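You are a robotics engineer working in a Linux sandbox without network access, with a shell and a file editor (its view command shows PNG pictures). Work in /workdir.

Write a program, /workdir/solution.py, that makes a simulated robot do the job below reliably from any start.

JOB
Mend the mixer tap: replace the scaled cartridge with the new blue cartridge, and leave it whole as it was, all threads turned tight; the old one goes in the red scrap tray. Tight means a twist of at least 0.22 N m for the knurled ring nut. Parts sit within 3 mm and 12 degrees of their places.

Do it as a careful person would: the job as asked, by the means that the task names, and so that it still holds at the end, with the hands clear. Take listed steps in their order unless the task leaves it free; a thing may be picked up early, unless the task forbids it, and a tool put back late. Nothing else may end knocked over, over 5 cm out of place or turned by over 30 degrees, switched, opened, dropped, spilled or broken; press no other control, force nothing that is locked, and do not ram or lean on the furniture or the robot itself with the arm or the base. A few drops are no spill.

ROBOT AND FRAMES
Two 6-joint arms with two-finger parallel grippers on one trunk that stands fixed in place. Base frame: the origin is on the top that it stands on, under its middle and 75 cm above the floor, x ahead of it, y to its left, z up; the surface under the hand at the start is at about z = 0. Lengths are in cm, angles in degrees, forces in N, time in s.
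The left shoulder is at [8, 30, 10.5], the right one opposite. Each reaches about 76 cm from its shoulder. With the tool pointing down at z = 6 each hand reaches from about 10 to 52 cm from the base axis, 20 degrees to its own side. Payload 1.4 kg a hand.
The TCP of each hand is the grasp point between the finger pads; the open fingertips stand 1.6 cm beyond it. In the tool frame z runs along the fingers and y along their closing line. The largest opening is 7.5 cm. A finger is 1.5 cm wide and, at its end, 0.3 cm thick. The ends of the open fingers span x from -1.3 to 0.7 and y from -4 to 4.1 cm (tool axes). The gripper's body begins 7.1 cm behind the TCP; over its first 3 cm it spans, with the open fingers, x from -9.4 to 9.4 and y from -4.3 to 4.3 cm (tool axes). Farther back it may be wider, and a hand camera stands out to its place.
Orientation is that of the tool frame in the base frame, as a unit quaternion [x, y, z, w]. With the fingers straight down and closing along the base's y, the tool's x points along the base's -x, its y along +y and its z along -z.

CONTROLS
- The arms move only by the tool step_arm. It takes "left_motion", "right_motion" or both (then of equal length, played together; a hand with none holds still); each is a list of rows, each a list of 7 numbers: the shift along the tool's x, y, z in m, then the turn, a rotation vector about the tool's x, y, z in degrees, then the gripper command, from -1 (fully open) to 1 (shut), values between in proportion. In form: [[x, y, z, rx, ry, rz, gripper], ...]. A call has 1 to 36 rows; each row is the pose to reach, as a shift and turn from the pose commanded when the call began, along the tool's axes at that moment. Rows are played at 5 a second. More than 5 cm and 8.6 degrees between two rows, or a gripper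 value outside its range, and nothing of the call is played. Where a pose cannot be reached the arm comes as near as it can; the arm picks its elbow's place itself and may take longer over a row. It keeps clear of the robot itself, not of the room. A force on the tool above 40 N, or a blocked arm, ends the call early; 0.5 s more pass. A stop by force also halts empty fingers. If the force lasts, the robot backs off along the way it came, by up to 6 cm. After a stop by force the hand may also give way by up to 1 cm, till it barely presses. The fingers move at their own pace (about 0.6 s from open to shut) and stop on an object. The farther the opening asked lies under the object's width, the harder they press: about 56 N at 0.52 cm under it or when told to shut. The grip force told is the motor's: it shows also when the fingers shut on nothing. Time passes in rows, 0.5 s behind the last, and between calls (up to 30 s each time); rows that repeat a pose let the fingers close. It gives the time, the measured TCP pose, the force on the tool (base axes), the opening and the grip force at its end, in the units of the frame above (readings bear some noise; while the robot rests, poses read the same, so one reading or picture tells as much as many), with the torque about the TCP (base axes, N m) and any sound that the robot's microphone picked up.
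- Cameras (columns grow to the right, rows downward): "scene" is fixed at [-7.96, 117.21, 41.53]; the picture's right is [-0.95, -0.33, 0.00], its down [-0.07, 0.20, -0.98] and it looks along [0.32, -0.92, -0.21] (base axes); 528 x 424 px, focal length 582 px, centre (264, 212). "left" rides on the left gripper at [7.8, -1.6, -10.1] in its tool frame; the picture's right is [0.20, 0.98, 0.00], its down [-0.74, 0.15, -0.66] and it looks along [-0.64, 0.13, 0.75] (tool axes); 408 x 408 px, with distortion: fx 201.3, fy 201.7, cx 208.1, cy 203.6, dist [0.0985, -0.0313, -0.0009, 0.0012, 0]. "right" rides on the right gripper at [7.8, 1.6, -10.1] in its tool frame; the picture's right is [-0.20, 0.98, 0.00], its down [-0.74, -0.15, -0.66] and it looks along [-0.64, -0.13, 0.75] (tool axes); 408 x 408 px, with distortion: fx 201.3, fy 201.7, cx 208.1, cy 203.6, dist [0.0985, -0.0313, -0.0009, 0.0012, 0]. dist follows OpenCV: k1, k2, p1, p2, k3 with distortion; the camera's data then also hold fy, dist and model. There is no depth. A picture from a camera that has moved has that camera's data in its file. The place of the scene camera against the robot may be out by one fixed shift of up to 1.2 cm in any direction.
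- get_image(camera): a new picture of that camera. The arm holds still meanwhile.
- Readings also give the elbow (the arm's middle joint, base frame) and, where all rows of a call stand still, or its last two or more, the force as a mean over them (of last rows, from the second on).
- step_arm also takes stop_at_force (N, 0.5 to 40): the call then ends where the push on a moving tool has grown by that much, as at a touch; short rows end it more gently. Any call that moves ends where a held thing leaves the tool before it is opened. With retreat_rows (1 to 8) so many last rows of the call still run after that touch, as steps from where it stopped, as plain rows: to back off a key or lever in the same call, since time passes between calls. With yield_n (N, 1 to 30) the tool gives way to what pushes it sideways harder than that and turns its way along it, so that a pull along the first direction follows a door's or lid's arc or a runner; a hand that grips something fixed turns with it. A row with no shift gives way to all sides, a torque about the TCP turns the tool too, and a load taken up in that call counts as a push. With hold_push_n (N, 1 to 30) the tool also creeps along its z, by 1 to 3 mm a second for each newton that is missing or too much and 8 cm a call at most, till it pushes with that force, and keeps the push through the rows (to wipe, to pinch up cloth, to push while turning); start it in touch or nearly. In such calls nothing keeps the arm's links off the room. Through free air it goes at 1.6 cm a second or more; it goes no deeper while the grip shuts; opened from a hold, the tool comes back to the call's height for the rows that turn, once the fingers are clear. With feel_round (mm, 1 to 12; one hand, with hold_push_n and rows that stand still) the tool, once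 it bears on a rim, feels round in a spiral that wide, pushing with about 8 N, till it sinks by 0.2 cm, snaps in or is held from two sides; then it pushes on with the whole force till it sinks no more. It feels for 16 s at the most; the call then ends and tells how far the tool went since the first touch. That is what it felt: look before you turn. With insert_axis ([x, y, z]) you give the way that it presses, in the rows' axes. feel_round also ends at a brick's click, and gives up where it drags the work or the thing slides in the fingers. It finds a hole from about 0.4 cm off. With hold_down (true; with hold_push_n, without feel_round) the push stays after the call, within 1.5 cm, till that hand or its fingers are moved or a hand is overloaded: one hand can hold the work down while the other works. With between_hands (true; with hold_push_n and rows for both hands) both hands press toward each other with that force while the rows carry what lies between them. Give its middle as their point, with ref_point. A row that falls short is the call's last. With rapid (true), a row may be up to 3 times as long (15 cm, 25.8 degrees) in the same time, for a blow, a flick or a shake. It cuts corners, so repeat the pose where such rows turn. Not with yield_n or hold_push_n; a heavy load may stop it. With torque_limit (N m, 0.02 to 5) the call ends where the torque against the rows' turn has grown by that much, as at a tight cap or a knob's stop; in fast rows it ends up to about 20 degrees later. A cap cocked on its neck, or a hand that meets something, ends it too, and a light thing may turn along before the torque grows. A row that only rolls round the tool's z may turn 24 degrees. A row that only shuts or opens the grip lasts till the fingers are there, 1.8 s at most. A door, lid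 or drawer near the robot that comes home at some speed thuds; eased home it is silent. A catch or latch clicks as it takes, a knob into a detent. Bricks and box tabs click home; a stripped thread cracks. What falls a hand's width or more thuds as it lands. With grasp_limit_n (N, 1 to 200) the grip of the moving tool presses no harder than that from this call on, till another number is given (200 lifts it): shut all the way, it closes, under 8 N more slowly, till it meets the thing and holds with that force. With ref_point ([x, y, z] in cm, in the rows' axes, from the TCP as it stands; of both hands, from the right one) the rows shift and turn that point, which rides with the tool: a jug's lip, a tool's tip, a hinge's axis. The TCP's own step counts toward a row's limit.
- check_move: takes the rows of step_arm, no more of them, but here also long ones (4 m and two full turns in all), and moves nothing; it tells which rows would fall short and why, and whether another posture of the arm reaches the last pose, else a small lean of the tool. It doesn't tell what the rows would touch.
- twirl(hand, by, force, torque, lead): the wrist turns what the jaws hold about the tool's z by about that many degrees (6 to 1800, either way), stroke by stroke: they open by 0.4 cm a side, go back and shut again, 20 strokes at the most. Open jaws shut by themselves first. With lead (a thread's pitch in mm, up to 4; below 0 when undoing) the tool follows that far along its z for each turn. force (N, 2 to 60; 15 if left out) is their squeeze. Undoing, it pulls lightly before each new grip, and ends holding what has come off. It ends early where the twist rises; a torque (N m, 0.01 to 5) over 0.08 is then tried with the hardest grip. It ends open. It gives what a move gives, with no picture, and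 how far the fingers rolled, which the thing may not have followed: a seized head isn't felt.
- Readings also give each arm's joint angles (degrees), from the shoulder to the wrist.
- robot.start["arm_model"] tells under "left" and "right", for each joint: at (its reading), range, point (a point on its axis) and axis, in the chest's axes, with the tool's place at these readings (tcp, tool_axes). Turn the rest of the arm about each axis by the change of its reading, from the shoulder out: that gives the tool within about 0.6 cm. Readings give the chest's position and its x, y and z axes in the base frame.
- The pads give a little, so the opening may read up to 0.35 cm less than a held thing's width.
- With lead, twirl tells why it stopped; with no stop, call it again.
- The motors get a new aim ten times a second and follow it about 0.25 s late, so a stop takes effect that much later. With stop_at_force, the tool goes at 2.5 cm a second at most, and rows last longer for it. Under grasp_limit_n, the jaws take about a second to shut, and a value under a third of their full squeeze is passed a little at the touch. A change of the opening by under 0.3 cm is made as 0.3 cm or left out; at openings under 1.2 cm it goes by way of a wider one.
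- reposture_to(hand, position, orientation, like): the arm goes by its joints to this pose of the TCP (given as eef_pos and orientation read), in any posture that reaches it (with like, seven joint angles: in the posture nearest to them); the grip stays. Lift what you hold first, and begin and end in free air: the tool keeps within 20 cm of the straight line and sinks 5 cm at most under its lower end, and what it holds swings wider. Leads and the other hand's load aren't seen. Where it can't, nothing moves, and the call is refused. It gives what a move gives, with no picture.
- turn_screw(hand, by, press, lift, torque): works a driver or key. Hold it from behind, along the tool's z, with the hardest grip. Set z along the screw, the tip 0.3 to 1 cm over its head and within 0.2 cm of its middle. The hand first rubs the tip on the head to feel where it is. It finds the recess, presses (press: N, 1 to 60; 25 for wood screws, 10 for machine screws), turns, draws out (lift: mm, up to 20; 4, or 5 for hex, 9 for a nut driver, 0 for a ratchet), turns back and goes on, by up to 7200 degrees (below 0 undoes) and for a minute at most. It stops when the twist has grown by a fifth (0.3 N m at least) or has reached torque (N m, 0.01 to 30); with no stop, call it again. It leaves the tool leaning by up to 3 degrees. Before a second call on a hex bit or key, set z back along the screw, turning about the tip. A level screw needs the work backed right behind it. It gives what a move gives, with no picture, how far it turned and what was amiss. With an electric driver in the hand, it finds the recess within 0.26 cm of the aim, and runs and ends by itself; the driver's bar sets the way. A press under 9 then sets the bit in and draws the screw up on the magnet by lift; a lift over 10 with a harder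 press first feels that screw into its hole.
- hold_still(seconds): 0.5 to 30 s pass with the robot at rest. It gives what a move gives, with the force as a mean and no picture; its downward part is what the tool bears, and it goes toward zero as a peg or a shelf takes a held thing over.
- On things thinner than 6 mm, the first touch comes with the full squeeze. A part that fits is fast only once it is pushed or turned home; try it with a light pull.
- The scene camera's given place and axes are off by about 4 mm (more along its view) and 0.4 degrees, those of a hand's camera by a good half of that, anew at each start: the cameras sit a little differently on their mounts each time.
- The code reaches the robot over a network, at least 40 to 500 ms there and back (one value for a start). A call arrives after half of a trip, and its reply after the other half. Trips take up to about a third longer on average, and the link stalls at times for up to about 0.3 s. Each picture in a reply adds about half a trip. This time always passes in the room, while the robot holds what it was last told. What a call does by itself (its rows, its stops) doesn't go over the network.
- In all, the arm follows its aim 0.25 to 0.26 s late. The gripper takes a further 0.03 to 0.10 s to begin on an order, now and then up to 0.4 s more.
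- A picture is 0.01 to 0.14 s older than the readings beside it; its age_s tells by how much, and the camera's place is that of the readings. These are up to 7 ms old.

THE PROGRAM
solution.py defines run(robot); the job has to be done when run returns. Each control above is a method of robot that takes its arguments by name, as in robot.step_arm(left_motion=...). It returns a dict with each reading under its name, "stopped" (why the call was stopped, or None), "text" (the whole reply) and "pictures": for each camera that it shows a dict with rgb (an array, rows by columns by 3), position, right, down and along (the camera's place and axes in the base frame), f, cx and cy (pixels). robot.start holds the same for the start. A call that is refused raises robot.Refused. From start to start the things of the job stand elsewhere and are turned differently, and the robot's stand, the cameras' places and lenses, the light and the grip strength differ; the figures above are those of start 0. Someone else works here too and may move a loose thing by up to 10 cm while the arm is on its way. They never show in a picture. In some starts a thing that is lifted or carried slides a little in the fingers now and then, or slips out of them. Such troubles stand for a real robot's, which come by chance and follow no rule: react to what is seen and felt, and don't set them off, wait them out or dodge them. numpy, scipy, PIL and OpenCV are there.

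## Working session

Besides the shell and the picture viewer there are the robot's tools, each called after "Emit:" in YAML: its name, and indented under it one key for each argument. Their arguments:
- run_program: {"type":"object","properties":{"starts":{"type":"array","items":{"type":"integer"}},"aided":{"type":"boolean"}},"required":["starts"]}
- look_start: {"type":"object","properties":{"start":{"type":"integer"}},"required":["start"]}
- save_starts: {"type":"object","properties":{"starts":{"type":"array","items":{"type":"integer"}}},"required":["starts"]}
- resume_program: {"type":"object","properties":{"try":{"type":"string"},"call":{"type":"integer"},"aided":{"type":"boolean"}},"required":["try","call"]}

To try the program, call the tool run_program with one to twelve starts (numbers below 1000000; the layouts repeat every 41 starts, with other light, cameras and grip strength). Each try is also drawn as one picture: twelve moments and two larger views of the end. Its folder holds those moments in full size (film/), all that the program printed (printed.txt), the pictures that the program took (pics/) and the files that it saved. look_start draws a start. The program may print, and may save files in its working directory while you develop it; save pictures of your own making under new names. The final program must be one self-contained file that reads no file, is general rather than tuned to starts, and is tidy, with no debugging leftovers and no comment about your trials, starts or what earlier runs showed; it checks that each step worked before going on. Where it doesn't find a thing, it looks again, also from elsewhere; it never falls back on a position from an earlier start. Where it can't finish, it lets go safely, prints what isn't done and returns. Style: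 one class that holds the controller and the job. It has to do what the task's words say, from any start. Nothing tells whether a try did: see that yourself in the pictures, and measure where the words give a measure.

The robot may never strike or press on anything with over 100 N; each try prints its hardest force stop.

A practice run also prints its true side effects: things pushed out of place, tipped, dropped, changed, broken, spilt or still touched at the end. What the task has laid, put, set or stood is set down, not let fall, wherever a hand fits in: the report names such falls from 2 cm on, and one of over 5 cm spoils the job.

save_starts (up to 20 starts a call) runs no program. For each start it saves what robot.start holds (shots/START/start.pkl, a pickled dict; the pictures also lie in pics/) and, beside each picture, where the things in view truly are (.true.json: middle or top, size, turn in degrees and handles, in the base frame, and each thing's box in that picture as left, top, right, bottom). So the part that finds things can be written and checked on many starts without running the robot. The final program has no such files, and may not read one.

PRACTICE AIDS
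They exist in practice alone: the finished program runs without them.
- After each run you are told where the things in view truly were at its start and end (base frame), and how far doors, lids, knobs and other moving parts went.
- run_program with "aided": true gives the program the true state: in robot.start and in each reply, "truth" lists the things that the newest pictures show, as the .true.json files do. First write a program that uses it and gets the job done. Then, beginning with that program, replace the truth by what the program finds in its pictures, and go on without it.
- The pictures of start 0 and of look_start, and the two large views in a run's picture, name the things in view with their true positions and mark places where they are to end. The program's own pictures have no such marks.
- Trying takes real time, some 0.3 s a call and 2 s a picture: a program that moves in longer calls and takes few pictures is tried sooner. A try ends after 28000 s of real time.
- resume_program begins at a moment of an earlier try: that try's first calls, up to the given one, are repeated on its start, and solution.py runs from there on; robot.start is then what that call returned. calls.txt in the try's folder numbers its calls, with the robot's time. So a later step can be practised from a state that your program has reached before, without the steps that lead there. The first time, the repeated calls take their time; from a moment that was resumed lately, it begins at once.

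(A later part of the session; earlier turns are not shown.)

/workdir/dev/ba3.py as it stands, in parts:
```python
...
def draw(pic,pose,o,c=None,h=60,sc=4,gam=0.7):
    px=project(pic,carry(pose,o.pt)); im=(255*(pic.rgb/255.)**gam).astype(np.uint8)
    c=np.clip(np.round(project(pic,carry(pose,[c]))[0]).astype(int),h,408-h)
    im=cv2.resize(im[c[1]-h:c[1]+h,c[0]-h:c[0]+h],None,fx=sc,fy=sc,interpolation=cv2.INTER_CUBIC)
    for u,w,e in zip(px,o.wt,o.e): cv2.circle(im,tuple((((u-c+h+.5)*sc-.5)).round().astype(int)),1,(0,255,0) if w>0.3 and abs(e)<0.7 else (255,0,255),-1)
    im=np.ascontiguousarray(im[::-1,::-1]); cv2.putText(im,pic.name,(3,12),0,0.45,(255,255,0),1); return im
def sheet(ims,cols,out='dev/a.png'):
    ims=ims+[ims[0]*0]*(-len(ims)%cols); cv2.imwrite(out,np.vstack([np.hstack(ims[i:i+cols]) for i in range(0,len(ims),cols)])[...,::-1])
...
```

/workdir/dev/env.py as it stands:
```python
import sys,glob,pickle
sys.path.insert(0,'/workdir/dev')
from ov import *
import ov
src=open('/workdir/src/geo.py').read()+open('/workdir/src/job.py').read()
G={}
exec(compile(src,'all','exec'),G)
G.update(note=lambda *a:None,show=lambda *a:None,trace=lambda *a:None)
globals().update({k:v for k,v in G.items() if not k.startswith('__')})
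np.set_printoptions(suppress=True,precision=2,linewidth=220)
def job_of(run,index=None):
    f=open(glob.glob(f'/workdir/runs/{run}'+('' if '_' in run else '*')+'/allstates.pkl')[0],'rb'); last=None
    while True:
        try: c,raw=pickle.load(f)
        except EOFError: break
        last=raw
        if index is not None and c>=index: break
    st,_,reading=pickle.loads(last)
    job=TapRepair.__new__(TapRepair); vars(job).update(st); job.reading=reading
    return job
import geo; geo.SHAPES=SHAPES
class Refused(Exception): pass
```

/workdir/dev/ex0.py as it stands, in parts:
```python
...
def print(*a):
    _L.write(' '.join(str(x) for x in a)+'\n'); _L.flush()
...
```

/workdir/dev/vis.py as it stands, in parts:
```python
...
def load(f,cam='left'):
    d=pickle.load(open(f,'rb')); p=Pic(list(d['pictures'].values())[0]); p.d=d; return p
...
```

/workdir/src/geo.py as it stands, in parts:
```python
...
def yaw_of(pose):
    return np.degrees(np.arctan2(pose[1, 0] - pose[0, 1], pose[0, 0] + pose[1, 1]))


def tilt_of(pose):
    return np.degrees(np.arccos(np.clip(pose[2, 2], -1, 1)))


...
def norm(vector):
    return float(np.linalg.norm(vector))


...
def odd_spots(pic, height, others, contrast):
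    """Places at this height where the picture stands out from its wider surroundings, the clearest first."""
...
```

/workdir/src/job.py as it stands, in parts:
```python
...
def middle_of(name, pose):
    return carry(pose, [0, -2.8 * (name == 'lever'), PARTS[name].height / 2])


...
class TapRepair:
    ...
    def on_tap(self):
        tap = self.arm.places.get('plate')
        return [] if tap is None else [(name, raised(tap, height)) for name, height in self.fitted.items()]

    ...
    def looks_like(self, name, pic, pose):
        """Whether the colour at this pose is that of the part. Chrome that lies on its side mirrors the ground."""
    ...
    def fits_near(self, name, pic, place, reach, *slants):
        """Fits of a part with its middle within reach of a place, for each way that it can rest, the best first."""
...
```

```bash
cd /workdir && for n in 264 263 291 260; do r=runs/039_start$n; echo "=== $r"; grep -nE '^(TROUBLE|DROP|examined|clearest|=====|GRASP)|truth' $r/log.txt | cut -c1-190; done
```

```text
=== runs/039_start264
4:      truth mixer.tap [28.2, 5.5, 4.9] y-65 t0; blue.cart [36.3, 23.9, 4.5] y-93 t0; dome.cove [29.7, 6.3, 9.6] y-65 t0; mixer.leve [27.2, 5.1, 13.2] y-65 t0; parts.boar [29.8, 30.3, 0.6] 
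11:      truth colla.ring [29.7, 6.3, 11.2] y-65 t0
132:examined new cartridge [38.12 23.48  4.33] tilt 0.16 yaw -2.76 score 113.43
134:GRASP lever [-0.13 -0.22  1.87  4.71 -8.16 59.87]
165:      truth mixer.leve [27.5, 4.9, 15.9] y-64 t2; scale.cart [29.6, 6.2, 10.1] y-65 t0
170:===== 1 remove ['lever'] call 47 cpu 33.81
171:DROP lever [31.56, 18.75, 19.29]
173:TROUBLE the lever slipped out of the fingers ['remove', 'put_by', 'free_spot', 'view', 'travel', 'play', 'lose_hold']
177:      truth mixer.leve [31.0, 12.0, 2.7] y-54 t90
278:examined lever [32.79 11.32  2.48] tilt 90.77 yaw -134.83 score 71.98
280:clearest 346.92 [34.52  9.14  0.92] -51.75 [-0.1  -0.03  3.6   0.    0.   15.  ]
282:TROUBLE the arm was stopped on its way ['remove', 'put_by', 'lean_over', 'take_by_middle', 'travel']
286:      truth colla.ring [29.7, 6.2, 11.2] y-63 t0
393:examined lever [32.81 11.34  2.43] tilt 90.42 yaw -134.62 score 87.38
395:clearest 341.16 [34.54  9.17  0.86] -51.52 [-0.1  -0.03  3.6   0.    0.   15.  ]
397:TROUBLE the arm was stopped on its way ['remove', 'put_by', 'lean_over', 'take_by_middle', 'travel']
505:examined lever [32.9  11.28  2.49] tilt 90.96 yaw -133.95 score 84.62
507:clearest 326.46 [34.66  9.13  0.91] -50.72 [-0.1  -0.03  3.6   0.    0.   15.  ]
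509:TROUBLE the arm was stopped on its way ['remove', 'put_by', 'lean_over', 'take_by_middle', 'travel']
619:examined lever [32.79 11.35  2.54] tilt 90.80 yaw -133.73 score 82.69
621:clearest 340.27 [34.52  9.18  1.01] -51.40 [-0.1  -0.03  3.6   0.    0.   15.  ]
623:TROUBLE the arm was stopped on its way ['remove', 'put_by', 'lean_over', 'take_by_middle', 'travel']
627:      truth colla.ring [29.7, 6.2, 11.2] y-61 t0
733:examined lever [32.86 11.25  2.44] tilt 90.82 yaw -135.35 score 87.96
735:clearest 349.01 [34.62  9.09  0.8 ] -50.89 [-0.1  -0.03  3.6   0.    0.   15.  ]
737:TROUBLE the arm was stopped on its way ['remove', 'put_by', 'lean_over', 'take_by_middle', 'travel']
=== runs/039_start263
4:      truth mixer.tap [23.8, 5.8, 4.9] y-61 t0; blue.cart [35.8, 28.7, 4.5] y-90 t0; colla.ring [25.3, 6.7, 11.2] y-61 t0; dome.cove [25.3, 6.7, 9.6] y-61 t0; mixer.leve [22.8, 5.3, 13.2] 
74:examined new cartridge [36.71 29.18  4.37] tilt 0.57 yaw 3.59 score 123.66
76:GRASP lever [-0.05 -0.2   1.86  3.93 -5.12 74.93]
101:      truth colla.ring [25.3, 6.6, 11.2] y-61 t0; mixer.leve [23.0, 5.2, 16.2] y-61 t1
106:===== 1 remove ['lever'] call 46 cpu 23.94
107:DROP lever [26.05, 34.49, 19.71]
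109:TROUBLE the lever slipped out of the fingers ['remove', 'put_by', 'free_spot', 'view', 'travel', 'play', 'lose_hold']
113:      truth blue.cart [35.9, 28.6, 4.6] y-88 t2; mixer.leve [30.9, 26.4, 2.3] y137 t180
225:examined lever [31.62 26.87  2.32] tilt 179.55 yaw 119.02 score 134.78
227:clearest 29.04 [33.48 28.96  0.4 ] 48.20 [ -0.1    0.03   2.9    0.     0.   -15.  ]
265:clearest 1.70 [31.68 38.33  1.23] 63.00 [  0.04  -0.01   2.91  -0.25  -0.14 -15.03]
267:      truth blue.cart [36.0, 29.8, 4.5] y-64 t0; mixer.leve [29.8, 35.3, 5.9] y157 t180
294:      truth mixer.leve [29.6, 35.4, 2.3] y151 t180
305:      truth scale.cart [25.1, 6.6, 10.1] y-61 t0
365:examined lever [30.29 35.88  2.24] tilt 179.47 yaw -103.08 score 138.29
367:clearest 1.16 [31.59 38.36  1.03] 152.46 [   0.04    0.09    2.6    -0.     -0.   -114.  ]
368:GRASP lever [   0.03   -0.1    -0.22  -97.94 -150.81    0.78]
370:      truth mixer.leve [22.4, 39.1, 2.3] y163 t180
438:examined lever [22.96 39.73  2.21] tilt 178.00 yaw -18.23 score 118.03
440:TROUBLE the lever has moved ['remove', 'put_by', 'gather', 'pick_up', 'grasp', 'come_to', 'sight']
512:examined lever [22.99 39.72  2.16] tilt 176.63 yaw -6.42 score 129.29
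514:clearest 0.89 [23.71 42.43  0.96] 165.31 [   0.04    0.09    2.6    -0.     -0.   -114.  ]
515:GRASP lever [  0.12  -0.1   -0.22  96.42 148.47   2.52]
548:      truth mixer.leve [22.6, 39.3, 4.4] y163 t176
551:clearest 12.81 [27.93 39.75  1.23] 84.00 [ 0.51  0.    2.65  0.   36.    0.  ]
553:      truth mixer.leve [24.2, 39.9, 5.4] y83 t177
577:      truth mixer.leve [24.3, 39.7, 2.3] y83 t180
581:GRASP lever [  0.51  -0.    -0.27 170.97   0.09  55.75]
616:      truth mixer.leve [24.6, 40.0, 5.3] y91 t93
634:      truth mixer.leve [24.6, 40.4, 3.0] y133 t91
638:      truth mixer.leve [24.3, 40.5, 2.6] y171 t90
698:examined lever [24.69 41.15  2.61] tilt 88.65 yaw -104.61 score 82.88
700:clearest 2.17 [27.42 40.59  0.87] -11.55 [-0.1  0.   3.6  0.   0.   0. ]
735:clearest 0.81 [31.68 38.33  1.23] -27.00 [-0.12 -3.19  3.05 49.91 -0.04 -0.03]
758:      truth mixer.leve [27.8, 37.8, 3.0] y-127 t39
762:      truth mixer.leve [26.8, 36.4, 2.3] y-104 t0
820:examined lever [27.42 37.03  2.21] tilt 4.39 yaw -104.08 score 67.32
822:GRASP lever [-0.05 -0.2   1.86  3.93 -5.12 74.93]
852:      truth mixer.leve [27.0, 36.6, 3.9] y-103 t1
856:===== 2 remove ['lever'] call 261 cpu 161.16
857:DROP lever [28.26, 29.12, 19.58]
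859:TROUBLE the lever slipped out of the fingers ['remove', 'put_by', 'free_spot', 'view', 'travel', 'play', 'lose_hold']
863:      truth mixer.leve [27.9, 18.8, 1.2] y-58 t0
1361:TROUBLE the lever was not found ['remove', 'put_by', 'find_part']
1969:TROUBLE the lever was not found ['remove', 'put_by', 'find_part']
2561:TROUBLE the lever was not found ['remove', 'put_by', 'find_part']
3205:TROUBLE the lever was not found ['remove', 'put_by', 'find_part']
3715:TROUBLE the lever was not found ['remove', 'put_by', 'find_part']
=== runs/039_start291
4:      truth mixer.tap [23.9, 8.8, 4.9] y-73 t0; blue.cart [35.6, 27.9, 4.5] y-101 t0; colla.ring [25.5, 9.3, 11.2] y-73 t0; dome.cove [25.5, 9.3, 9.6] y-73 t0; mixer.leve [22.8, 8.5, 13.2]
131:examined new cartridge [34.81 28.52  5.09] tilt 0.49 yaw -4.09 score 87.97
133:GRASP lever [-0.   -0.1   1.85  0.    0.   90.  ]
160:      truth mixer.leve [22.9, 8.4, 16.3] y-73 t1
165:===== 1 remove ['lever'] call 49 cpu 35.78
167:      truth mixer.leve [24.4, 34.3, 18.5] y-76 t5
170:clearest -6.93 [21.74 44.79  1.64] -47.39 [ 0.01 -0.07  1.9   1.   -0.69 90.62]
171:DROP lever [27.32, 35.12, 19.54]
173:TROUBLE the lever slipped out of the fingers ['remove', 'put_by', 'set_down', 'travel', 'play', 'lose_hold']
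177:      truth mixer.leve [14.3, 14.2, 2.4] y-6 t180
215:      truth scale.cart [25.3, 9.3, 10.1] y-73 t0
314:examined lever [13.62 14.36  2.65] tilt 177.56 yaw 5.65 score 99.17
316:clearest 35.13 [13.4  11.57  0.63] -94.67 [ -0.5    0.     2.89   0.   -24.     0.  ]
353:clearest 3.15 [31.68 38.34  1.64] -27.00 [ -0.34  -0.02   3.01   1.43 -24.2   -0.23]
355:      truth mixer.leve [29.8, 38.5, 5.7] y73 t172
386:      truth mixer.leve [30.7, 38.8, 2.3] y64 t180
455:examined lever [29.56 39.56  2.92] tilt 177.94 yaw 50.18 score 113.23
457:clearest 1.13 [32.09 38.35  1.63] 64.44 [ -0.04   0.09   2.6    0.     0.   -66.  ]
458:GRASP lever [ -0.04  -0.14  -0.22 149.4   97.02  -1.4 ]
491:      truth mixer.leve [30.8, 38.8, 4.0] y64 t180
494:clearest 9.90 [27.93 39.76  1.64] 84.00 [ 0.51  0.    2.65  0.   36.    0.  ]
496:      truth mixer.leve [26.0, 39.2, 5.0] y85 t179
516:      truth mixer.leve [26.0, 39.0, 2.3] y86 t180
520:GRASP lever [  0.51  -0.    -0.27 171.08   0.04  55.71]
561:      truth mixer.leve [26.9, 39.9, 4.9] y155 t92
576:      truth mixer.leve [26.3, 40.1, 2.8] y165 t90
580:      truth mixer.leve [26.1, 40.2, 2.6] y171 t90
637:examined lever [24.86 40.81  3.24] tilt 88.67 yaw -105.87 score 65.93
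639:clearest 2.07 [27.6 40.3  1.6] -10.61 [-0.1  0.   3.6  0.   0.   0. ]
674:clearest 1.81 [29.48 34.99  1.64] -33.00 [ 0.02 -3.26  3.11 50.07  0.23 -0.48]
677:TROUBLE the lever slipped out of the fingers ['remove', 'put_by', 'lean_over', 'touch_down', 'settle', 'glide', 'play', 'lose_hold']
681:      truth mixer.leve [29.5, 39.5, 2.3] y56 t180
749:examined lever [28.58 40.21  2.68] tilt 176.15 yaw 27.14 score 109.23
751:clearest 1.65 [30.93 38.68  1.31] 56.91 [ -0.04   0.09   2.6    0.     0.   -66.  ]
752:GRASP lever [ -0.02  -0.17  -0.21 147.89  96.04  -1.84]
784:      truth mixer.leve [29.7, 39.5, 4.2] y56 t178
787:clearest 10.07 [27.93 39.76  1.64] 84.00 [ 0.51  0.    2.65  0.   36.    0.  ]
789:      truth mixer.leve [25.8, 39.3, 5.0] y83 t177
808:      truth mixer.leve [25.8, 39.2, 2.3] y83 t180
812:GRASP lever [  0.51  -0.    -0.27 171.12   0.02  55.74]
856:      truth mixer.leve [27.1, 40.1, 5.1] y154 t91
871:      truth mixer.leve [26.1, 40.2, 2.9] y153 t91
875:      truth mixer.leve [25.9, 40.3, 2.6] y170 t90
933:examined lever [24.62 40.95  3.26] tilt 88.78 yaw -105.78 score 71.03
935:clearest 2.10 [27.36 40.44  1.62] -10.67 [-0.1  0.   3.6  0.   0.   0. ]
970:clearest 1.83 [26.78 42.    1.64] -15.00 [-0.13 -3.14  3.01 49.94 -0.11 -0.04]
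996:      truth mixer.leve [24.6, 40.8, 3.0] y-116 t38
1000:      truth mixer.leve [24.1, 39.1, 2.3] y-87 t0
1058:examined lever [23.01 39.7   2.96] tilt 4.57 yaw -86.23 score 50.55
1060:GRASP lever [-0.   -0.1   1.85  0.    0.   90.  ]
1094:      truth mixer.leve [24.5, 39.3, 3.9] y-86 t1
1098:===== 2 remove ['lever'] call 382 cpu 258.13
1099:DROP lever [28.82, 17.1, 18.32]
1101:TROUBLE the lever slipped out of the fingers ['remove', 'put_by', 'free_spot', 'view', 'travel', 'play', 'lose_hold']
1105:      truth mixer.leve [15.1, 26.9, 1.2] y-163 t0
1265:examined lever [14.17 27.41  1.66] tilt 0.39 yaw -163.90 score 63.08
1267:clearest 14.57 [14.95 24.72  0.46] -163.90 [ 0.04  0.1   1.91 -6.91 10.64 65.75]
1268:GRASP lever [ 0.04  0.1   1.91 -6.89 10.23 65.74]
1300:TROUBLE something is in the way of the fingers at the lever ['remove', 'put_by', 'gather', 'pick_up', 'grasp', 'come_to']
1392:examined lever [14.12 27.42  1.76] tilt 1.47 yaw -162.66 score 58.91
1394:clearest 74.53 [14.96 24.75  0.5 ] -162.66 [ 0.04  0.1   1.91 -6.91 10.64 65.75]
1395:GRASP lever [ 0.03  0.08  1.91 -6.21  9.26 65.79]
1427:TROUBLE something is in the way of the fingers at the lever ['remove', 'put_by', 'gather', 'pick_up', 'grasp', 'come_to']
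1513:examined lever [14.19 27.4   1.64] tilt 0.30 yaw -163.77 score 60.74
1515:clearest 134.57 [14.97 24.71  0.46] -163.77 [ 0.04  0.1   1.91 -6.91 10.64 65.75]
1516:GRASP lever [ 0.05  0.1   1.91 -6.98 10.95 65.75]
1546:TROUBLE something is in the way of the fingers at the lever ['remove', 'put_by', 'gather', 'pick_up', 'grasp', 'come_to']
1633:examined lever [14.12 27.43  1.76] tilt 1.37 yaw -162.83 score 61.70
1635:clearest 124.63 [14.95 24.76  0.51] -162.83 [ -0.09   0.4    1.92 -26.63  21.56  99.39]
1636:GRASP lever [ -0.1    0.39   1.92 -26.33  20.03  99.33]
1642:TROUBLE the hand met something on its way ['remove', 'put_by', 'gather', 'pick_up', 'grasp', 'come_to', 'settle']
1734:examined lever [14.16 27.38  1.64] tilt 0.48 yaw -163.80 score 59.96
1736:clearest 189.37 [14.95 24.69  0.44] -163.80 [ -0.17   0.38   1.92 -29.74  19.31 110.99]
1737:GRASP lever [ -0.18   0.38   1.92 -30.14  18.93 110.85]
1755:      truth colla.ring [25.5, 9.2, 11.2] y-77 t0
1773:      truth mixer.tap [23.8, 8.8, 4.9] y-73 t0; mixer.leve [14.9, 27.3, 1.9] y-160 t2
1778:      truth mixer.leve [23.9, 35.1, 15.9] y-95 t31
1781:clearest -6.93 [21.75 44.87  1.64] -69.40 [ -0.62   1.47   2.43 -27.05  18.13 110.24]
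1783:TROUBLE the lever slipped out of the fingers ['remove', 'put_by', 'set_down', 'travel', 'play', 'lose_hold']
=== runs/039_start260
4:      truth mixer.tap [21.3, -0.6, 4.9] y-103 t0; blue.cart [37.0, 19.5, 4.5] y-92 t0; dome.cove [23.0, -1.0, 9.6] y-103 t0; mixer.leve [20.3, -0.3, 13.2] y-103 t0; parts.boar [30.4, 25.7,
11:      truth colla.ring [23.0, -1.0, 11.2] y-103 t0
72:examined new cartridge [36.04 19.91  4.61] tilt 0.46 yaw -4.26 score 125.40
74:GRASP lever [-0.   -0.15  1.86  2.36 -2.36 89.98]
101:      truth mixer.leve [20.4, -0.5, 16.2] y-104 t2
106:===== 1 remove ['lever'] call 48 cpu 22.42
108:      truth mixer.leve [24.8, 26.7, 19.1] y-98 t3
111:clearest -6.83 [32.96 33.72  1.31] -82.47 [ 0.01 -0.2   1.84  2.52 -2.38 90.26]
112:DROP lever [27.5, 26.08, 19.92]
114:TROUBLE the lever slipped out of the fingers ['remove', 'put_by', 'set_down', 'travel', 'play', 'lose_hold']
118:      truth mixer.leve [24.8, 26.7, 2.3] y-98 t0
180:examined lever [23.48 27.24  2.58] tilt 2.39 yaw -97.67 score 84.73
182:GRASP lever [-0.   -0.15  1.86  2.36 -2.36 89.98]
213:      truth mixer.leve [24.9, 26.7, 4.1] y-98 t0
217:===== 2 remove ['lever'] call 82 cpu 43.33
218:DROP lever [27.12, 26.06, 19.96]
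220:TROUBLE the lever slipped out of the fingers ['remove', 'put_by', 'free_spot', 'view', 'travel', 'play', 'lose_hold']
224:      truth blue.cart [37.9, 7.3, 1.1] y28 t90; mixer.leve [42.4, 15.3, 2.3] y-72 t180
241:      truth scale.cart [22.8, -0.9, 10.1] y-103 t0
345:examined lever [41.4  15.76  2.19] tilt 179.23 yaw 23.50 score 126.69
347:clearest 24.90 [38.74 14.91  0.27] 17.70 [ 0.11  0.    2.96  0.   12.    0.  ]
383:clearest 2.52 [32.84 27.2   1.31] 39.00 [ 0.21 -0.    2.92 -0.07 11.67  0.07]
385:TROUBLE the lever slipped out of the fingers ['remove', 'put_by', 'carry_clear', 'set_down', 'travel', 'play', 'lose_hold']
389:      truth blue.cart [39.7, -5.6, 1.1] y130 t90; mixer.leve [30.5, 1.9, 1.2] y-115 t0
634:examined lever [29.46  2.21  1.62] tilt 2.67 yaw -114.92 score 66.36
636:clearest 4.33 [31.99  1.04  0.3 ] -114.92 [-0.02 -0.1   1.85  0.    0.   78.  ]
637:GRASP lever [-0.03 -0.13  1.84  1.83 -2.23 77.98]
674:      truth mixer.leve [30.6, 2.0, 3.0] y-114 t0
678:TROUBLE the lever slipped out of the fingers ['remove', 'put_by', 'free_spot', 'view', 'travel', 'play', 'lose_hold']
682:      truth mixer.leve [33.3, 1.4, 1.2] y-86 t0
1007:examined lever [32.19  1.77  1.54] tilt 1.90 yaw -84.84 score 53.26
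1009:clearest 1.72 [34.97  2.02  0.26] -84.84 [-0.04 -0.09  1.85  0.    0.   66.  ]
1010:GRASP lever [-0.04 -0.12  1.85  1.77 -0.95 65.99]
1012:      truth mixer.leve [38.4, 0.3, 1.2] y-85 t0
1090:examined lever [37.42  0.64  1.38] tilt 0.91 yaw -84.39 score 69.14
1092:TROUBLE the lever has moved ['remove', 'put_by', 'gather', 'pick_up', 'grasp', 'come_to', 'sight']
1154:examined lever [37.38  0.6   1.3 ] tilt 1.17 yaw -84.38 score 56.96
1156:clearest 1.54 [40.16  0.87  0.08] -84.38 [-0.04 -0.09  1.85  0.    0.   66.  ]
1157:GRASP lever [-0.03 -0.1   1.85  1.2   0.29 66.  ]
1189:      truth blue.cart [39.7, -5.5, 1.1] y127 t90; mixer.leve [38.6, 0.1, 3.1] y-85 t1
1193:      truth mixer.leve [24.8, 25.5, 19.1] y-74 t6
1196:clearest -6.79 [32.94 33.71  1.31] -58.03 [ 0.01 -0.08  1.77  1.26  0.19 65.83]
1198:      truth mixer.leve [31.8, 31.7, 5.2] y-58 t1
1221:      truth mixer.leve [31.7, 31.7, 2.3] y-57 t0
1225:GRASP lever [-0.   -0.15  1.86  2.36 -2.36 89.98]
1258:      truth mixer.leve [31.9, 31.8, 4.0] y-57 t0
1262:===== 3 remove ['lever'] call 352 cpu 503.15
1263:DROP lever [28.91, 19.87, 20.16]
1265:TROUBLE the lever slipped out of the fingers ['remove', 'put_by', 'free_spot', 'view', 'travel', 'play', 'lose_hold']
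1269:      truth mixer.leve [23.3, 7.5, 2.4] y-111 t0
1373:examined lever [22.3   7.89  2.74] tilt 3.39 yaw -112.00 score 94.98
1375:clearest 7.79 [24.88  6.84  1.39] -112.00 [  0.04  -0.09   1.85   0.     0.   114.  ]
1376:GRASP lever [  0.04  -0.14   1.84   1.87  -3.55 113.96]
1411:      truth mixer.leve [23.3, 7.4, 4.4] y-111 t0
1415:      truth mixer.leve [25.0, 27.7, 19.1] y-120 t3
1418:clearest -6.90 [32.93 33.65  1.31] -106.75 [ -0.01  -0.01   1.9    2.34  -3.93 114.37]
1420:      truth mixer.leve [31.3, 33.9, 5.1] y-104 t1
1441:      truth mixer.leve [31.4, 33.8, 2.3] y-104 t0
```

```bash
cd /workdir && sed -n 860,1361p runs/039_start263/log.txt | grep -vE "tint" | cut -c1-200 | head -150; cat dev/ov.py
```

```text
    #264 t590.1 n2 l [28.85 29.5  19.77] err [0. 0. 0.] [-0.  0.  0.] F [3.3, -0.3, 3.2] T [0.07, 0.02, 0.08] w 0.00 44.90  
    #265 t591.0 n2 l [28.85 29.5  19.77] err [0. 0. 0.] [-0.  0.  0.] F [3.5, -0.2, 2.9] T [0.03, 0.04, 0.04] w 0.00 44.80  
    #267 t593.8 n7 l [25.85 29.56 19.  ] err [0.12 0.08 0.  ] [ 0.3 -0.2  0.7] F [0.6, 0.0, -0.4] T [0.05, -0.1, 0.05] w 7.49 0.00  
      truth mixer.leve [27.9, 18.8, 1.2] y-58 t0
search lever [28.85 29.5   0.13] [(array([26.14,  7.04,  0.13]), 20), (array([54.05, 27.07,  1.35]), 16), (array([54.07, 27.07,  1.34]), 16), (array([51.67,  6.82,  1.61]), 15)]
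      [fit061]
    #269 t609.0 n6 l [27.92 28.07 19.  ] err [-0.17  0.04 -0.05] [ 0.2 -0.   0.5] F [-2.4, -0.2, -2.3] T [0.09, 0.02, 0.08] w 7.49 0.10  
search lever [30.9  27.81  0.  ] [(array([58.53, 40.49,  1.49]), 20), (array([26.14,  7.04,  0.13]), 20), (array([54.54, 38.98,  1.29]), 18), (array([54.05, 27.07,  1.35]), 16)]
      [fit062]
    #271 t624.7 n12 l [20.   29.99 12.5 ] err [-0.18  0.09  0.1 ] [0.4 0.5 0.5] F [0.5, -1.6, 1.4] T [0.03, 0.08, 0.02] w 7.49 0.10  
search lever [20.   29.99  0.  ] [(array([58.53, 40.49,  1.49]), 20), (array([26.14,  7.04,  0.13]), 20), (array([54.54, 38.98,  1.29]), 18), (array([54.05, 27.07,  1.35]), 16)]
      [fit063]
    #273 t643.0 n13 l [25.05 40.99 19.  ] err [-0.18  0.03 -0.06] [0.3 0.4 0.6] F [-2.4, -2.2, -3.8] T [0.03, 0.05, 0.08] w 7.49 0.00  
search lever [27.65 42.49  0.  ] [(array([57.93, 38.56,  1.51]), 23), (array([57.79, 38.59,  1.52]), 22), (array([58.53, 40.49,  1.49]), 20), (array([26.14,  7.04,  0.13]), 20)]
      [fit064]
    #275 t659.9 n14 l [41.5  38.08 12.5 ] err [-0.18 -0.02  0.27] [ 0.2 -0.2  0.6] F [-0.2, -1.6, 1.3] T [-0.03, 0.07, 0.08] w 7.49 0.00  
    #277 t665.3 n23 l [41.5  35.62 12.5 ] err [-0.18 -0.07  0.26] [-0.2  0.1 -0.7] F [0.0, 0.5, 1.1] T [-0.08, 0.04, -0.03] w 7.49 0.00  
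    #279 t672.5 n32 l [41.5  41.18 12.5 ] err [-0.2   0.03  0.13] [0.1 0.3 0.5] F [0.8, -0.8, 1.3] T [0.0, 0.09, 0.09] w 7.49 0.10  
      [fit065]
      [fit066]
      [fit067]
  hypothesis [55.26 36.5   1.65] tilt 91.19 yaw 108.90 ['s0.36 e4', 's0.15 e-22', 's0.33 e-8'] -11.01 0
  hypothesis [59.16 36.81  1.37] tilt 1.08 yaw 112.10 ['s0.50 e5', 's0.14 e-31', 's0.23 e-7'] -33.22 0
  hypothesis [57.   36.66  1.35] tilt 179.76 yaw -103.46 ['s0.37 e2', 's0.17 e-34', 's0.27 e-7'] -39.44 0
  hypothesis [57.04 36.65  1.35] tilt 179.77 yaw 128.04 ['s0.40 e2', 's0.15 e-34', 's0.29 e-6'] -38.13 0
  hypothesis [56.8  38.27  1.68] tilt 90.03 yaw 164.82 ['s0.41 e-4', 's0.13 e-30', 's0.17 e-7'] -26.58 0
  hypothesis [56.7  38.29  1.71] tilt 90.17 yaw 165.88 ['s0.38 e-4', 's0.13 e-30', 's0.21 e-7'] -26.42 0
  hypothesis [60.86 37.98  1.69] tilt 89.61 yaw -41.17 ['s0.39 e-6', 's0.17 e-12', 's0.00 e-20'] -23.59 0
  hypothesis [57.35 37.97  1.21] tilt 0.99 yaw 143.79 ['s0.28 e-19', 's0.09 e-42', 's0.13 e-19'] -80.72 0
  hypothesis [56.31 37.77  1.68] tilt 90.23 yaw 94.07 ['s0.17 e-24', 's0.31 e-6', 's0.00 e-10'] -25.69 0
  hypothesis [56.28 37.34  1.64] tilt 90.70 yaw 87.04 ['s0.26 e-18', 's0.33 e-8', 's0.00 e-10'] -22.17 0
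  hypothesis [58.74 39.08  1.7 ] tilt 90.42 yaw -89.99 ['s0.07 e-48', 's0.31 e-11', 's0.13 e-27'] -71.71 0
  hypothesis [58.85 39.22  1.73] tilt 90.01 yaw -96.38 ['s0.07 e-40', 's0.31 e-14', 's0.00 e-39'] -78.23 0
  hypothesis [59.31 39.23  1.51] tilt 2.61 yaw -84.71 ['s0.07 e-43', 's0.28 e-16', 's0.19 e-18'] -80.18 0
  hypothesis [57.54 37.35  1.27] tilt 179.44 yaw 137.73 ['s0.16 e-30', 's0.23 e-20', 's0.00 e-16'] -65.52 0
  hypothesis [55.98 37.44  1.21] tilt 0.62 yaw 73.43 ['s0.22 e-25', 's0.23 e-21', 's0.00 e-16'] -62.69 0
  hypothesis [57.72 36.95  1.3 ] tilt 179.60 yaw 75.45 ['s0.14 e-32', 's0.22 e-25', 's0.00 e-17'] -74.36 0
  hypothesis [57.93 38.56  1.69] tilt 90.00 yaw 95.00 ['s0.08 e-29', 's0.29 e-18', 's0.00 e0'] -32.40 0
  hypothesis [57.93 38.56  1.69] tilt 90.00 yaw -111.00 ['s0.09 e-34', 's0.11 e-22', 's0.00 e0'] -41.13 0
  hypothesis [57.93 38.56  1.69] tilt 90.00 yaw -119.00 ['s0.08 e-33', 's0.14 e-19', 's0.00 e0'] -37.02 0
  hypothesis [57.93 38.56  1.32] tilt 180.00 yaw 0.00 ['s0.07 e-44', 's0.17 e-31', 's0.00 e0'] -74.46 0
  hypothesis [58.   38.48  1.33] tilt 0.03 yaw 95.74 ['s0.10 e-44', 's0.22 e-33', 's0.20 e-11'] -88.06 0
  hypothesis [58.01 38.7   1.32] tilt 0.00 yaw -112.15 ['s0.10 e-40', 's0.16 e-36', 's0.00 e0'] -76.01 0
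  hypothesis [57.97 38.7   1.32] tilt 180.00 yaw 74.40 ['s0.11 e-34', 's0.19 e-30', 's0.00 e0'] -64.41 0
  hypothesis [58.2  39.23  1.69] tilt 90.02 yaw 77.26 ['s0.13 e-30', 's0.16 e-24', 's0.14 e-21'] -60.15 0
    #281 t680.6 n21 l [22.85 15.85 19.  ] err [ 0.07 -0.07 -0.02] [-0.2  0.1 -0.8] F [3.0, -2.1, 3.4] T [-0.06, 0.0, -0.05] w 7.49 0.00  
search lever [25.15 13.92  0.  ] [(array([58.53, 40.49,  1.49]), 20), (array([26.14,  7.04,  0.13]), 20), (array([52.71,  7.54,  1.66]), 19), (array([50.9 , 10.09,  1.69]), 19)]
      [fit068]
    #283 t698.5 n14 l [41.5  26.85 19.  ] err [-0.26  0.1   0.03] [0.2 0.3 0.4] F [-6.3, -0.1, -3.6] T [0.05, 0.03, 0.05] w 7.49 0.10  
search lever [44.85 26.59  0.  ] [(array([58.53, 40.49,  1.49]), 20), (array([26.14,  7.04,  0.13]), 20), (array([52.71,  7.54,  1.66]), 19), (array([50.9 , 10.09,  1.69]), 19)]
      [fit069]
    #285 t718.4 n21 l [13.   17.87 12.5 ] err [-0.02  0.19  0.11] [0.4 0.2 0. ] F [2.1, -2.8, 2.0] T [0.06, 0.01, -0.01] w 7.49 0.10  
search lever [13.   17.87  0.  ] [(array([58.53, 40.49,  1.49]), 20), (array([26.14,  7.04,  0.13]), 20), (array([52.71,  7.54,  1.66]), 19), (array([50.9 , 10.09,  1.69]), 19)]
      [fit070]
    #287 t740.6 n29 l [13.   42.11 12.5 ] err [-0.05 -0.12  0.1 ] [-0.3  0.2 -0.3] F [0.4, 1.9, 1.9] T [-0.03, 0.02, -0.04] w 7.49 0.00  
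search lever [13.   42.11  0.  ] [(array([58.53, 40.49,  1.49]), 20), (array([26.14,  7.04,  0.13]), 20), (array([52.71,  7.54,  1.66]), 19), (array([50.9 , 10.09,  1.69]), 19)]
      [fit071]
    #289 t754.7 n19 l [38.63 45.2  19.  ] err [-0.06 -0.14  0.03] [-0.2  0.1 -0.3] F [-6.4, -2.5, -4.1] T [-0.04, 0.02, -0.11] w 7.49 0.10  
search lever [41.35 46.47  0.  ] [(array([58.53, 40.49,  1.49]), 20), (array([26.14,  7.04,  0.13]), 20), (array([52.71,  7.54,  1.66]), 19), (array([50.9 , 10.09,  1.69]), 19)]
      [fit072]
    #291 t768.2 n20 l [35.49  9.34 19.  ] err [ 0.02 -0.04 -0.03] [-0.2  0.2 -0.5] F [-4.5, 2.9, -3.6] T [-0.06, 0.02, -0.02] w 7.49 0.10  
search lever [37.95  7.62  0.  ] [(array([52.04,  8.32,  1.71]), 21), (array([56.11, 17.97,  1.32]), 21), (array([56.11, 17.97,  1.32]), 21), (array([58.53, 40.49,  1.49]), 20)]
      [fit073]
    #293 t787.8 n11 l [41.5  9.6 12.5] err [ 0.01 -0.04  0.2 ] [-0.5 -0.5 -0.6] F [0.0, -0.6, 1.4] T [-0.04, 0.01, -0.07] w 7.49 0.10  
    #295 t793.2 n23 l [41.5   6.21 12.5 ] err [-0.06 -0.05  0.2 ] [-0.3 -0.1 -0.5] F [1.4, 0.2, 2.0] T [-0.07, 0.06, -0.06] w 7.49 0.00  
    #297 t800.4 n32 l [41.5  11.31 12.5 ] err [-0.03  0.09  0.26] [-0.1 -0.6  0.5] F [-0.2, 0.3, 1.4] T [-0.01, -0.03, 0.02] w 7.49 0.10  
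      [fit074]
      [fit075]
      [fit076]
  hypothesis [51.78  8.4   1.71] tilt 91.62 yaw 94.09 ['s0.61 e19', 's0.24 e-15', 's0.21 e-31'] -13.49 1
  hypothesis [53.63 10.18  1.67] tilt 88.40 yaw -85.52 ['s0.57 e12', 's0.03 e-25', 's0.28 e-11'] -9.82 1
  hypothesis [51.04 10.54  1.75] tilt 89.55 yaw 70.31 ['s0.49 e6', 's0.15 e-25', 's0.19 e-22'] -26.09 0
  hypothesis [50.7   8.53  1.62] tilt 91.07 yaw -106.72 ['s0.46 e1', 's0.14 e-12', 's0.25 e-18'] -14.98 0
  hypothesis [50.48  8.46  1.34] tilt 1.35 yaw 87.86 ['s0.36 e-2', 's0.20 e-20', 's0.18 e-29'] -52.81 0
  hypothesis [52.2  10.42  1.42] tilt 179.19 yaw 136.90 ['s0.35 e-4', 's0.18 e-21', 's0.16 e-35'] -61.13 0
  hypothesis [54.72 10.02  1.32] tilt 0.87 yaw -77.31 ['s0.34 e-6', 's0.04 e-21', 's0.14 e-33'] -60.89 0
  hypothesis [53.57  8.54  1.41] tilt 179.92 yaw 163.27 ['s0.24 e-24', 's0.15 e-22', 's0.19 e-30'] -76.24 0
  hypothesis [51.67  6.99  1.68] tilt 90.23 yaw -68.09 ['s0.14 e-20', 's0.80 e7', 's0.18 e-21'] -19.87 0
  hypothesis [51.43  6.27  1.33] tilt 179.92 yaw 33.12 ['s0.11 e-36', 's0.45 e2', 's0.15 e-36'] -69.92 0
  hypothesis [51.2   7.58  1.17] tilt 0.34 yaw -100.01 ['s0.15 e-33', 's0.46 e1', 's0.21 e-22'] -54.66 0
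  hypothesis [51.75 10.8   1.75] tilt 89.48 yaw -81.80 ['s0.22 e-25', 's0.44 e-1', 's0.16 e-35'] -47.20 0
  hypothesis [51.74 10.8   1.75] tilt 89.48 yaw -81.67 ['s0.23 e-24', 's0.45 e-1', 's0.16 e-35'] -46.35 0
  hypothesis [51.7   6.61  1.68] tilt 89.74 yaw -50.03 ['s0.14 e-21', 's0.35 e-3', 's0.28 e-14'] -22.97 0
  hypothesis [50.6   6.53  1.32] tilt 179.74 yaw -173.49 ['s0.18 e-30', 's0.28 e-3', 's0.16 e-36'] -69.16 0
  hypothesis [51.09 10.56  1.33] tilt 0.50 yaw -77.01 ['s0.27 e-16', 's0.28 e-12', 's0.15 e-34'] -62.19 0
  hypothesis [51.25  6.24  1.66] tilt 91.50 yaw 68.58 ['s0.15 e-22', 's0.12 e-17', 's0.60 e10'] -15.90 1
  hypothesis [50.74  8.87  1.78] tilt 89.66 yaw -104.24 ['s0.16 e-27', 's0.09 e-25', 's0.46 e5'] -32.91 0
  hypothesis [50.    8.8   1.49] tilt 90.20 yaw 143.11 ['s0.25 e-14', 's0.14 e-22', 's0.45 e3'] -18.14 0
  hypothesis [51.48  8.41  1.69] tilt 89.70 yaw 46.52 ['s0.13 e-38', 's0.19 e-23', 's0.44 e3'] -43.34 0
  hypothesis [50.04  8.29  1.15] tilt 1.01 yaw 154.81 ['s0.24 e-26', 's0.14 e-33', 's0.32 e-6'] -65.78 0
  hypothesis [50.82  8.08  1.24] tilt 179.23 yaw 44.52 ['s0.10 e-41', 's0.26 e-13', 's0.33 e-11'] -65.69 0
  hypothesis [50.25  9.29  1.36] tilt 0.56 yaw 153.16 ['s0.16 e-29', 's0.18 e-22', 's0.27 e-11'] -62.32 0
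  hypothesis [51.37 10.24  1.39] tilt 178.96 yaw 23.93 ['s0.12 e-34', 's0.18 e-27', 's0.28 e-15'] -76.33 0
    #299 t810.8 n30 l [15.3  49.93 19.  ] err [-0.04  0.21  0.03] [ 0.5  0.4 -0.5] F [0.9, 3.9, 2.7] T [0.07, 0.02, -0.02] w 7.49 0.00  
search lever [16.57 52.65  0.  ] [(array([56.11, 17.97,  1.32]), 21), (array([56.11, 17.97,  1.32]), 21), (array([58.53, 40.49,  1.49]), 20), (array([26.14,  7.04,  0.13]), 20)]
      [fit077]
    #301 t822.8 n26 l [13.52  9.32 19.  ] err [-0.15  0.06 -0.06] [ 0.   0.3 -0.5] F [1.5, -0.9, 2.6] T [-0.02, 0.05, -0.05] w 7.49 0.00  
search lever [14.55  6.5   0.  ] [(array([56.11, 17.97,  1.32]), 21), (array([56.11, 17.97,  1.32]), 21), (array([58.53, 40.49,  1.49]), 20), (array([26.14,  7.04,  0.13]), 20)]
      [fit078]
    #303 t844.2 n30 l [26.65 59.48 19.  ] err [-0.25 -0.13  0.01] [0.  0.5 0.5] F [-3.3, -3.3, -2.4] T [-0.03, 0.07, 0.04] w 7.49 0.00  
search lever [28.37 61.94  0.  ] [(array([56.11, 17.97,  1.32]), 21), (array([56.11, 17.97,  1.32]), 21), (array([58.53, 40.49,  1.49]), 20), (array([26.14,  7.04,  0.13]), 20)]
      [fit079]
    #305 t854.1 n29 l [24.   -1.19 19.  ] err [-0.06 -0.11  0.03] [-0.5  0.1 -0.4] F [-2.2, 5.6, -4.4] T [-0.03, 0.0, -0.07] w 7.49 0.10  
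search lever [25.5  -3.78  0.  ] [(array([56.11, 17.97,  1.32]), 21), (array([56.11, 17.97,  1.32]), 21), (array([58.53, 40.49,  1.49]), 20), (array([26.14,  7.04,  0.13]), 20)]
      [fit080]
    #307 t870.9 n36 l [ 2.18 51.66 19.  ] err [-0.13  0.2   0.  ] [0.6 0.3 0.4] F [0.1, 4.5, 3.7] T [0.02, 0.06, 0.07] w 7.49 0.00  
    #308 t871.6 n1 l [ 2.18 51.66 19.  ] err [-0.13  0.2   0.  ] [0.6 0.3 0.4] F [-0.8, 4.7, 2.6] T [0.03, 0.07, 0.03] w 7.49 0.10  
search lever [ 1.66 54.61  0.  ] [(array([56.11, 17.97,  1.32]), 21), (array([56.11, 17.97,  1.32]), 21), (array([58.53, 40.49,  1.49]), 20), (array([26.14,  7.04,  0.13]), 20)]
      [fit081]
    #310 t881.3 n32 l [41.5  18.67 12.5 ] err [-0.13 -0.04  0.21] [-0.3 -0.2 -0.5] F [-0.6, 0.6, 1.8] T [-0.03, 0.03, -0.03] w 7.49 0.00  
    #312 t886.7 n23 l [41.5  15.47 12.5 ] err [-0.29  0.01  0.3 ] [-0.3  0.2 -0.7] F [-1.6, 1.0, 0.4] T [-0.02, 0.06, 0.0] w 7.49 0.00  
    #314 t893.8 n32 l [41.5  20.95 12.5 ] err [-0.21  0.07  0.17] [0.4 0.  0.4] F [0.4, 1.0, 0.8] T [0.0, 0.05, 0.03] w 7.49 0.10  
      [fit082]
      [fit083]
      [fit084]
  hypothesis [55.36 15.83  1.52] tilt 178.65 yaw 78.12 ['s0.67 e23', 's0.14 e-32', 's0.11 e-32'] -42.44 1
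  hypothesis [54.51 15.81  1.38] tilt 1.06 yaw -133.78 ['s0.55 e18', 's0.10 e-32', 's0.20 e-17'] -31.56 1
  hypothesis [55.56 19.77  1.67] tilt 86.76 yaw 98.52 ['s0.66 e11', 's0.00 e0', 's0.15 e-42'] -18.89 1
  hypothesis [53.06 16.65  1.73] tilt 90.34 yaw -148.81 ['s0.55 e10', 's0.25 e-13', 's0.14 e-22'] -10.26 1
  hypothesis [55.51 16.14  1.73] tilt 89.37 yaw -138.40 ['s0.43 e4', 's0.11 e-34', 's0.13 e-40'] -55.65 0
  hypothesis [54.9  18.01  1.24] tilt 0.56 yaw -130.64 ['s0.50 e1', 's0.18 e-24', 's0.05 e-47'] -70.35 0
  hypothesis [57.76 19.9   1.71] tilt 89.43 yaw -101.00 ['s0.45 e-4', 's0.00 e0', 's0.12 e-43'] -32.31 0
  hypothesis [55.39 16.59  1.14] tilt 177.90 yaw 78.54 ['s0.42 e-4', 's0.18 e-31', 's0.20 e-30'] -67.00 0
  hypothesis [54.92 17.9   1.36] tilt 0.78 yaw -62.05 ['s0.15 e-34', 's0.43 e5', 's0.10 e-41'] -71.26 0
  hypothesis [56.09 17.85  1.75] tilt 89.92 yaw 112.83 ['s0.11 e-48', 's0.36 e2', 's0.11 e-45'] -76.56 0
  hypothesis [54.28 19.7   1.7 ] tilt 89.65 yaw 97.10 ['s0.32 e-13', 's0.45 e1', 's0.16 e-23'] -20.33 0
  hypothesis [55.03 16.11  1.31] tilt 179.54 yaw 19.56 ['s0.23 e-26', 's0.45 e1', 's0.08 e-39'] -64.73 0
  hypothesis [55.53 16.43  1.34] tilt 179.29 yaw 129.50 ['s0.20 e-30', 's0.38 e-0', 's0.07 e-40'] -70.39 0
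  hypothesis [55.54 17.78  1.63] tilt 89.34 yaw -87.69 ['s0.11 e-49', 's0.38 e-3', 's0.13 e-46'] -84.16 0
  hypothesis [54.7  17.12  1.35] tilt 0.71 yaw -75.88 ['s0.17 e-32', 's0.37 e-4', 's0.13 e-38'] -74.84 0
  hypothesis [56.45 18.05  1.72] tilt 90.22 yaw 102.03 ['s0.11 e-44', 's0.38 e-5', 's0.11 e-47'] -81.30 0
  hypothesis [55.5  15.49  1.71] tilt 90.66 yaw 75.60 ['s0.42 e0', 's0.35 e-6', 's0.52 e3'] 10.92 1
  hypothesis [54.67 18.31  1.67] tilt 89.69 yaw 55.94 ['s0.25 e-13', 's0.29 e-15', 's0.48 e1'] -12.89 0
  hypothesis [54.97 18.13  1.67] tilt 89.91 yaw -104.06 ['s0.14 e-38', 's0.17 e-24', 's0.37 e-7'] -54.25 0
  hypothesis [57.65 16.98  1.32] tilt 0.72 yaw -110.63 ['s0.24 e-21', 's0.09 e-34', 's0.32 e-14'] -70.07 0
  hypothesis [56.53 15.94  1.7 ] tilt 90.09 yaw 69.53 ['s0.41 e-6', 's0.23 e-31', 's0.25 e-15'] -37.26 0
  hypothesis [57.41 16.78  1.31] tilt 179.69 yaw 143.23 ['s0.27 e-18', 's0.16 e-36', 's0.27 e-24'] -78.29 0
  hypothesis [54.62 17.63  1.34] tilt 179.41 yaw -154.92 ['s0.36 e-5', 's0.26 e-8', 's0.24 e-24'] -37.92 0
  hypothesis [54.04 17.97  1.34] tilt 0.49 yaw -169.13 ['s0.23 e-21', 's0.18 e-21', 's0.12 e-33'] -76.45 0
    #316 t901.5 n16 l [24.16  9.29 18.  ] err [ 0.17 -0.06 -0.07] [ 0.3  0.1 -0.6] F [3.1, -3.0, 2.3] T [0.0, -0.03, -0.07] w 7.49 0.00  
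    #318 t905.6 n17 l [23.35  5.95 18.  ] err [ 0.03  0.22 -0.17] [ 0.5 -0.3 -0.5] F [2.7, -4.8, 3.3] T [0.08, 0.0, -0.02] w 7.49 0.20  
    #320 t911.5 n26 l [27.59  9.67 18.  ] err [-0.17  0.11 -0.01] [0.  0.6 0.4] F [0.6, -0.5, 1.5] T [0.0, 0.02, 0.03] w 7.49 0.10  
      [fit085]
      [fit086]
      [fit087]
  hypothesis [23.53  6.69 13.04] tilt 29.91 yaw -59.80 ['s0.36 e-5', 's0.25 e-20', 's0.27 e-18'] -52.99 0
  hypothesis [23.24  5.92 13.57] tilt 4.60 yaw -58.47 ['s0.38 e-6', 's0.21 e-17', 's0.24 e-21'] -48.17 0
  hypothesis [23.38  5.97 12.93] tilt 12.41 yaw -58.71 ['s0.31 e-6', 's0.25 e-18', 's0.23 e-20'] -54.74 0
  hypothesis [23.03  5.7  13.92] tilt 16.50 yaw -62.08 ['s0.37 e-7', 's0.29 e-12', 's0.31 e-19'] -48.74 0
  hypothesis [22.99  5.42 13.06] tilt 1.07 yaw -60.22 ['s0.37 e-9', 's0.36 e-3', 's0.21 e-28'] -40.77 0
"""ov.py RUN cols scale half n1 n2 ... : overlays of fits (rotated 180), cropped round the fit (half=0: whole)"""
import sys,glob,pickle,numpy as np,cv2
from PIL import Image
sys.path.insert(0,'/workdir/src')
from geo import *
def load(run,n):
    d=pickle.load(open(glob.glob(f"/workdir/runs/{run}"+("" if "_" in run else "*")+f"/fit{int(n):03d}_*.pkl")[0],'rb'))
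    pic=SimpleNamespace(**d['pic']); pic.rgb=np.float32(pic.rgb); pic.edges=edge_maps(pic.rgb)
    return pic,d
def draw(pic,stack,pose,others,sc,half,label='',centre=None,gain=1.5):
    im=cv2.resize(np.uint8(np.clip(pic.rgb*gain,0,255)),None,fx=sc,fy=sc,interpolation=cv2.INTER_CUBIC)
    pts,tan=seen_edges(pic,stack,pose,others) if stack else (np.zeros((0,3)),0)
    if len(pts):
        px,nm=pixels_and_normals(pic,pose,pts,tan); g,c=nearest_edges(pic,px,nm,1.5)
        for p,a,b in zip(px,g,c):
            cv2.circle(im,tuple(np.int32(np.round(((p+0.5)*sc-0.5)*8))),8,(0,255,0) if abs(a)<0.75 and b>0.3 else (255,0,255),-1,cv2.LINE_AA,3)
    if half:
        c=project(pic,carry(pose,[[0,0,max(stack.values())+1]]))[0] if centre is None else np.array(centre)
        x,y=np.int32(np.clip(c,half,408-half)*sc); h=int(half*sc); im=im[y-h:y+h,x-h:x+h]
    im=np.ascontiguousarray(im[::-1,::-1]); cv2.putText(im,label,(3,14),0,0.5,(255,255,0),1)
    return im
def sheet(ims,cols,out='/tmp/a.png'):
    h=max(i.shape[0] for i in ims); w=max(i.shape[1] for i in ims)
    M=np.zeros((h*((len(ims)+cols-1)//cols),w*cols,3),np.uint8)
    for i,im in enumerate(ims): M[(i//cols)*h:(i//cols)*h+im.shape[0],(i%cols)*w:(i%cols)*w+im.shape[1]]=im
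    Image.fromarray(M).save(out)
if __name__=='__main__':
    run,cols,sc,half=sys.argv[1],int(sys.argv[2]),float(sys.argv[3]),int(sys.argv[4]); ims=[]
    for n in sys.argv[5:]:
        raw=n.endswith('r'); n=n.rstrip('r'); pic,d=load(run,n)
        c=project(pic,carry(d['fit']['pose'],[[0,0,max(d['stack'].values())+1]]))[0]
        ims.append(draw(pic,{} if raw else d['stack'],d['fit']['pose'],d['others'],sc,half,f"{n} {list(d['stack'])[-1]} {d['fit']['support']:.2f}",c))
    sheet(ims,cols)
```

```bash
cd /workdir && cat > /tmp/t.py <<'EOF'
import sys; sys.path.insert(0,'/workdir/dev')
from env import *
run='039_start263'
job=job_of(run,270)
ims=[]
true=np.array([28.7,19.3,0])
for n in (61,62,68,70,73,63):
    pic,d=load(run,n)
    sp=list(filter(job.can_work_at, odd_spots(pic, job.arm.table + 1.8, job.on_tap(), 20)))
    near=[(k,p) for k,p in enumerate(sp) if norm((p-true)[:2])<5]
    print(n,len(sp),near)
    for k,p in near[:3]:
        for f in job.fits_near('lever',pic,p,3.5)[:2]: print('   ',k,middle_of('lever',f.pose),round(tilt_of(f.pose)),round(yaw_of(f.pose)),round(f.score),round(f.support,2),job.looks_like('lever',pic,f.pose))
    f=[f for f in job.fits_near('lever',pic,true,2.0) if tilt_of(f.pose)<20][0]; print('  true',middle_of('lever',f.pose),round(tilt_of(f.pose)),round(yaw_of(f.pose)),round(f.score),round(f.support,2),job.looks_like('lever',pic,f.pose))
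    ims.append(draw(pic,{'lever':0.0},f.pose,job.on_tap(),2.5,80,str(n)))
sheet(ims,3)
EOF
OMP_NUM_THREADS=1 python3 /tmp/t.py
```

```text
61 30 [(5, array([28.  , 17.  ,  1.93])), (7, array([29.  , 24.  ,  1.93]))]
    5 [27.91 19.53  2.15] 2 -58 10 0.67 True
    5 [29.59 16.68  2.8 ] 91 20 1 0.52 True
    7 [28.55 22.45  1.68] 98 -99 12 0.64 True
    7 [29.64 22.55  1.79] 92 99 -1 0.39 True
  true [28.27 19.33  1.53] 1 -57 19 0.79 True
62 31 [(11, array([28.  , 17.  ,  1.93])), (13, array([30.  , 24.  ,  1.93]))]
    11 [28.   19.53  2.22] 1 -57 10 0.63 True
    11 [28.   19.53  2.22] 1 -57 10 0.62 True
    13 [29.06 22.39  1.66] 97 -100 5 0.55 True
    13 [29.77 23.4   1.62] 94 101 3 0.53 True
  true [28.4  19.32  1.41] 2 -56 16 0.79 True
68 32 [(14, array([29.  , 24.  ,  1.93])), (19, array([28.  , 17.  ,  1.93])), (26, array([32.  , 18.  ,  1.93]))]
    14 [29.71 25.16  1.68] 96 -78 7 0.55 True
    14 [27.39 25.09  1.65] 94 81 0 0.57 True
    19 [28.16 19.21  2.21] 0 -57 8 0.64 True
    19 [28.16 19.22  2.21] 0 -57 8 0.63 True
    26 [28.85 19.28  1.34] 3 -57 15 0.7 True
    26 [28.58 19.28  1.62] 91 104 -2 0.39 True
  true [28.68 19.24  1.46] 2 -57 12 0.65 True
70 22 [(5, array([30.  , 22.  ,  1.93])), (8, array([26.  , 18.  ,  1.93])), (10, array([30.  , 17.  ,  1.93])), (12, array([25.  , 22.  ,  1.93]))]
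    5 [29.77 23.04  1.65] 90 -100 5 0.59 True
    5 [29.04 23.03  1.65] 90 101 5 0.55 True
    8 [28.11 15.59  1.32] 0 -104 0 0.48 False
    8 [27.14 18.3   1.7 ] 89 101 -1 0.52 False
    10 [27.11 18.29  1.7 ] 90 100 0 0.55 False
    10 [27.49 15.92  1.68] 90 74 -3 0.2 False
  true [28.29 19.37  1.24] 1 -56 1 0.52 True
73 22 []
  true [28.7  19.3   1.32] 0 0 0 0.0 False
63 22 [(4, array([25.  , 19.  ,  1.93])), (6, array([28.  , 16.  ,  1.93])), (11, array([32.  , 18.  ,  1.93])), (14, array([29.  , 21.  ,  1.93]))]
    4 [26.7  21.79  1.64] 90 -38 -1 0.56 False
    4 [23.26 17.09  1.21] 180 153 -4 0.38 True
    6 [27.04 15.15  2.88] 89 45 1 0.46 True
    6 [25.69 18.83  2.37] 0 -68 -7 0.31 True
    11 [28.58 19.51  1.23] 1 -56 9 0.77 False
    11 [28.57 19.5   1.23] 2 -56 9 0.75 False
  true [28.58 19.51  1.23] 1 -56 9 0.75 False
```

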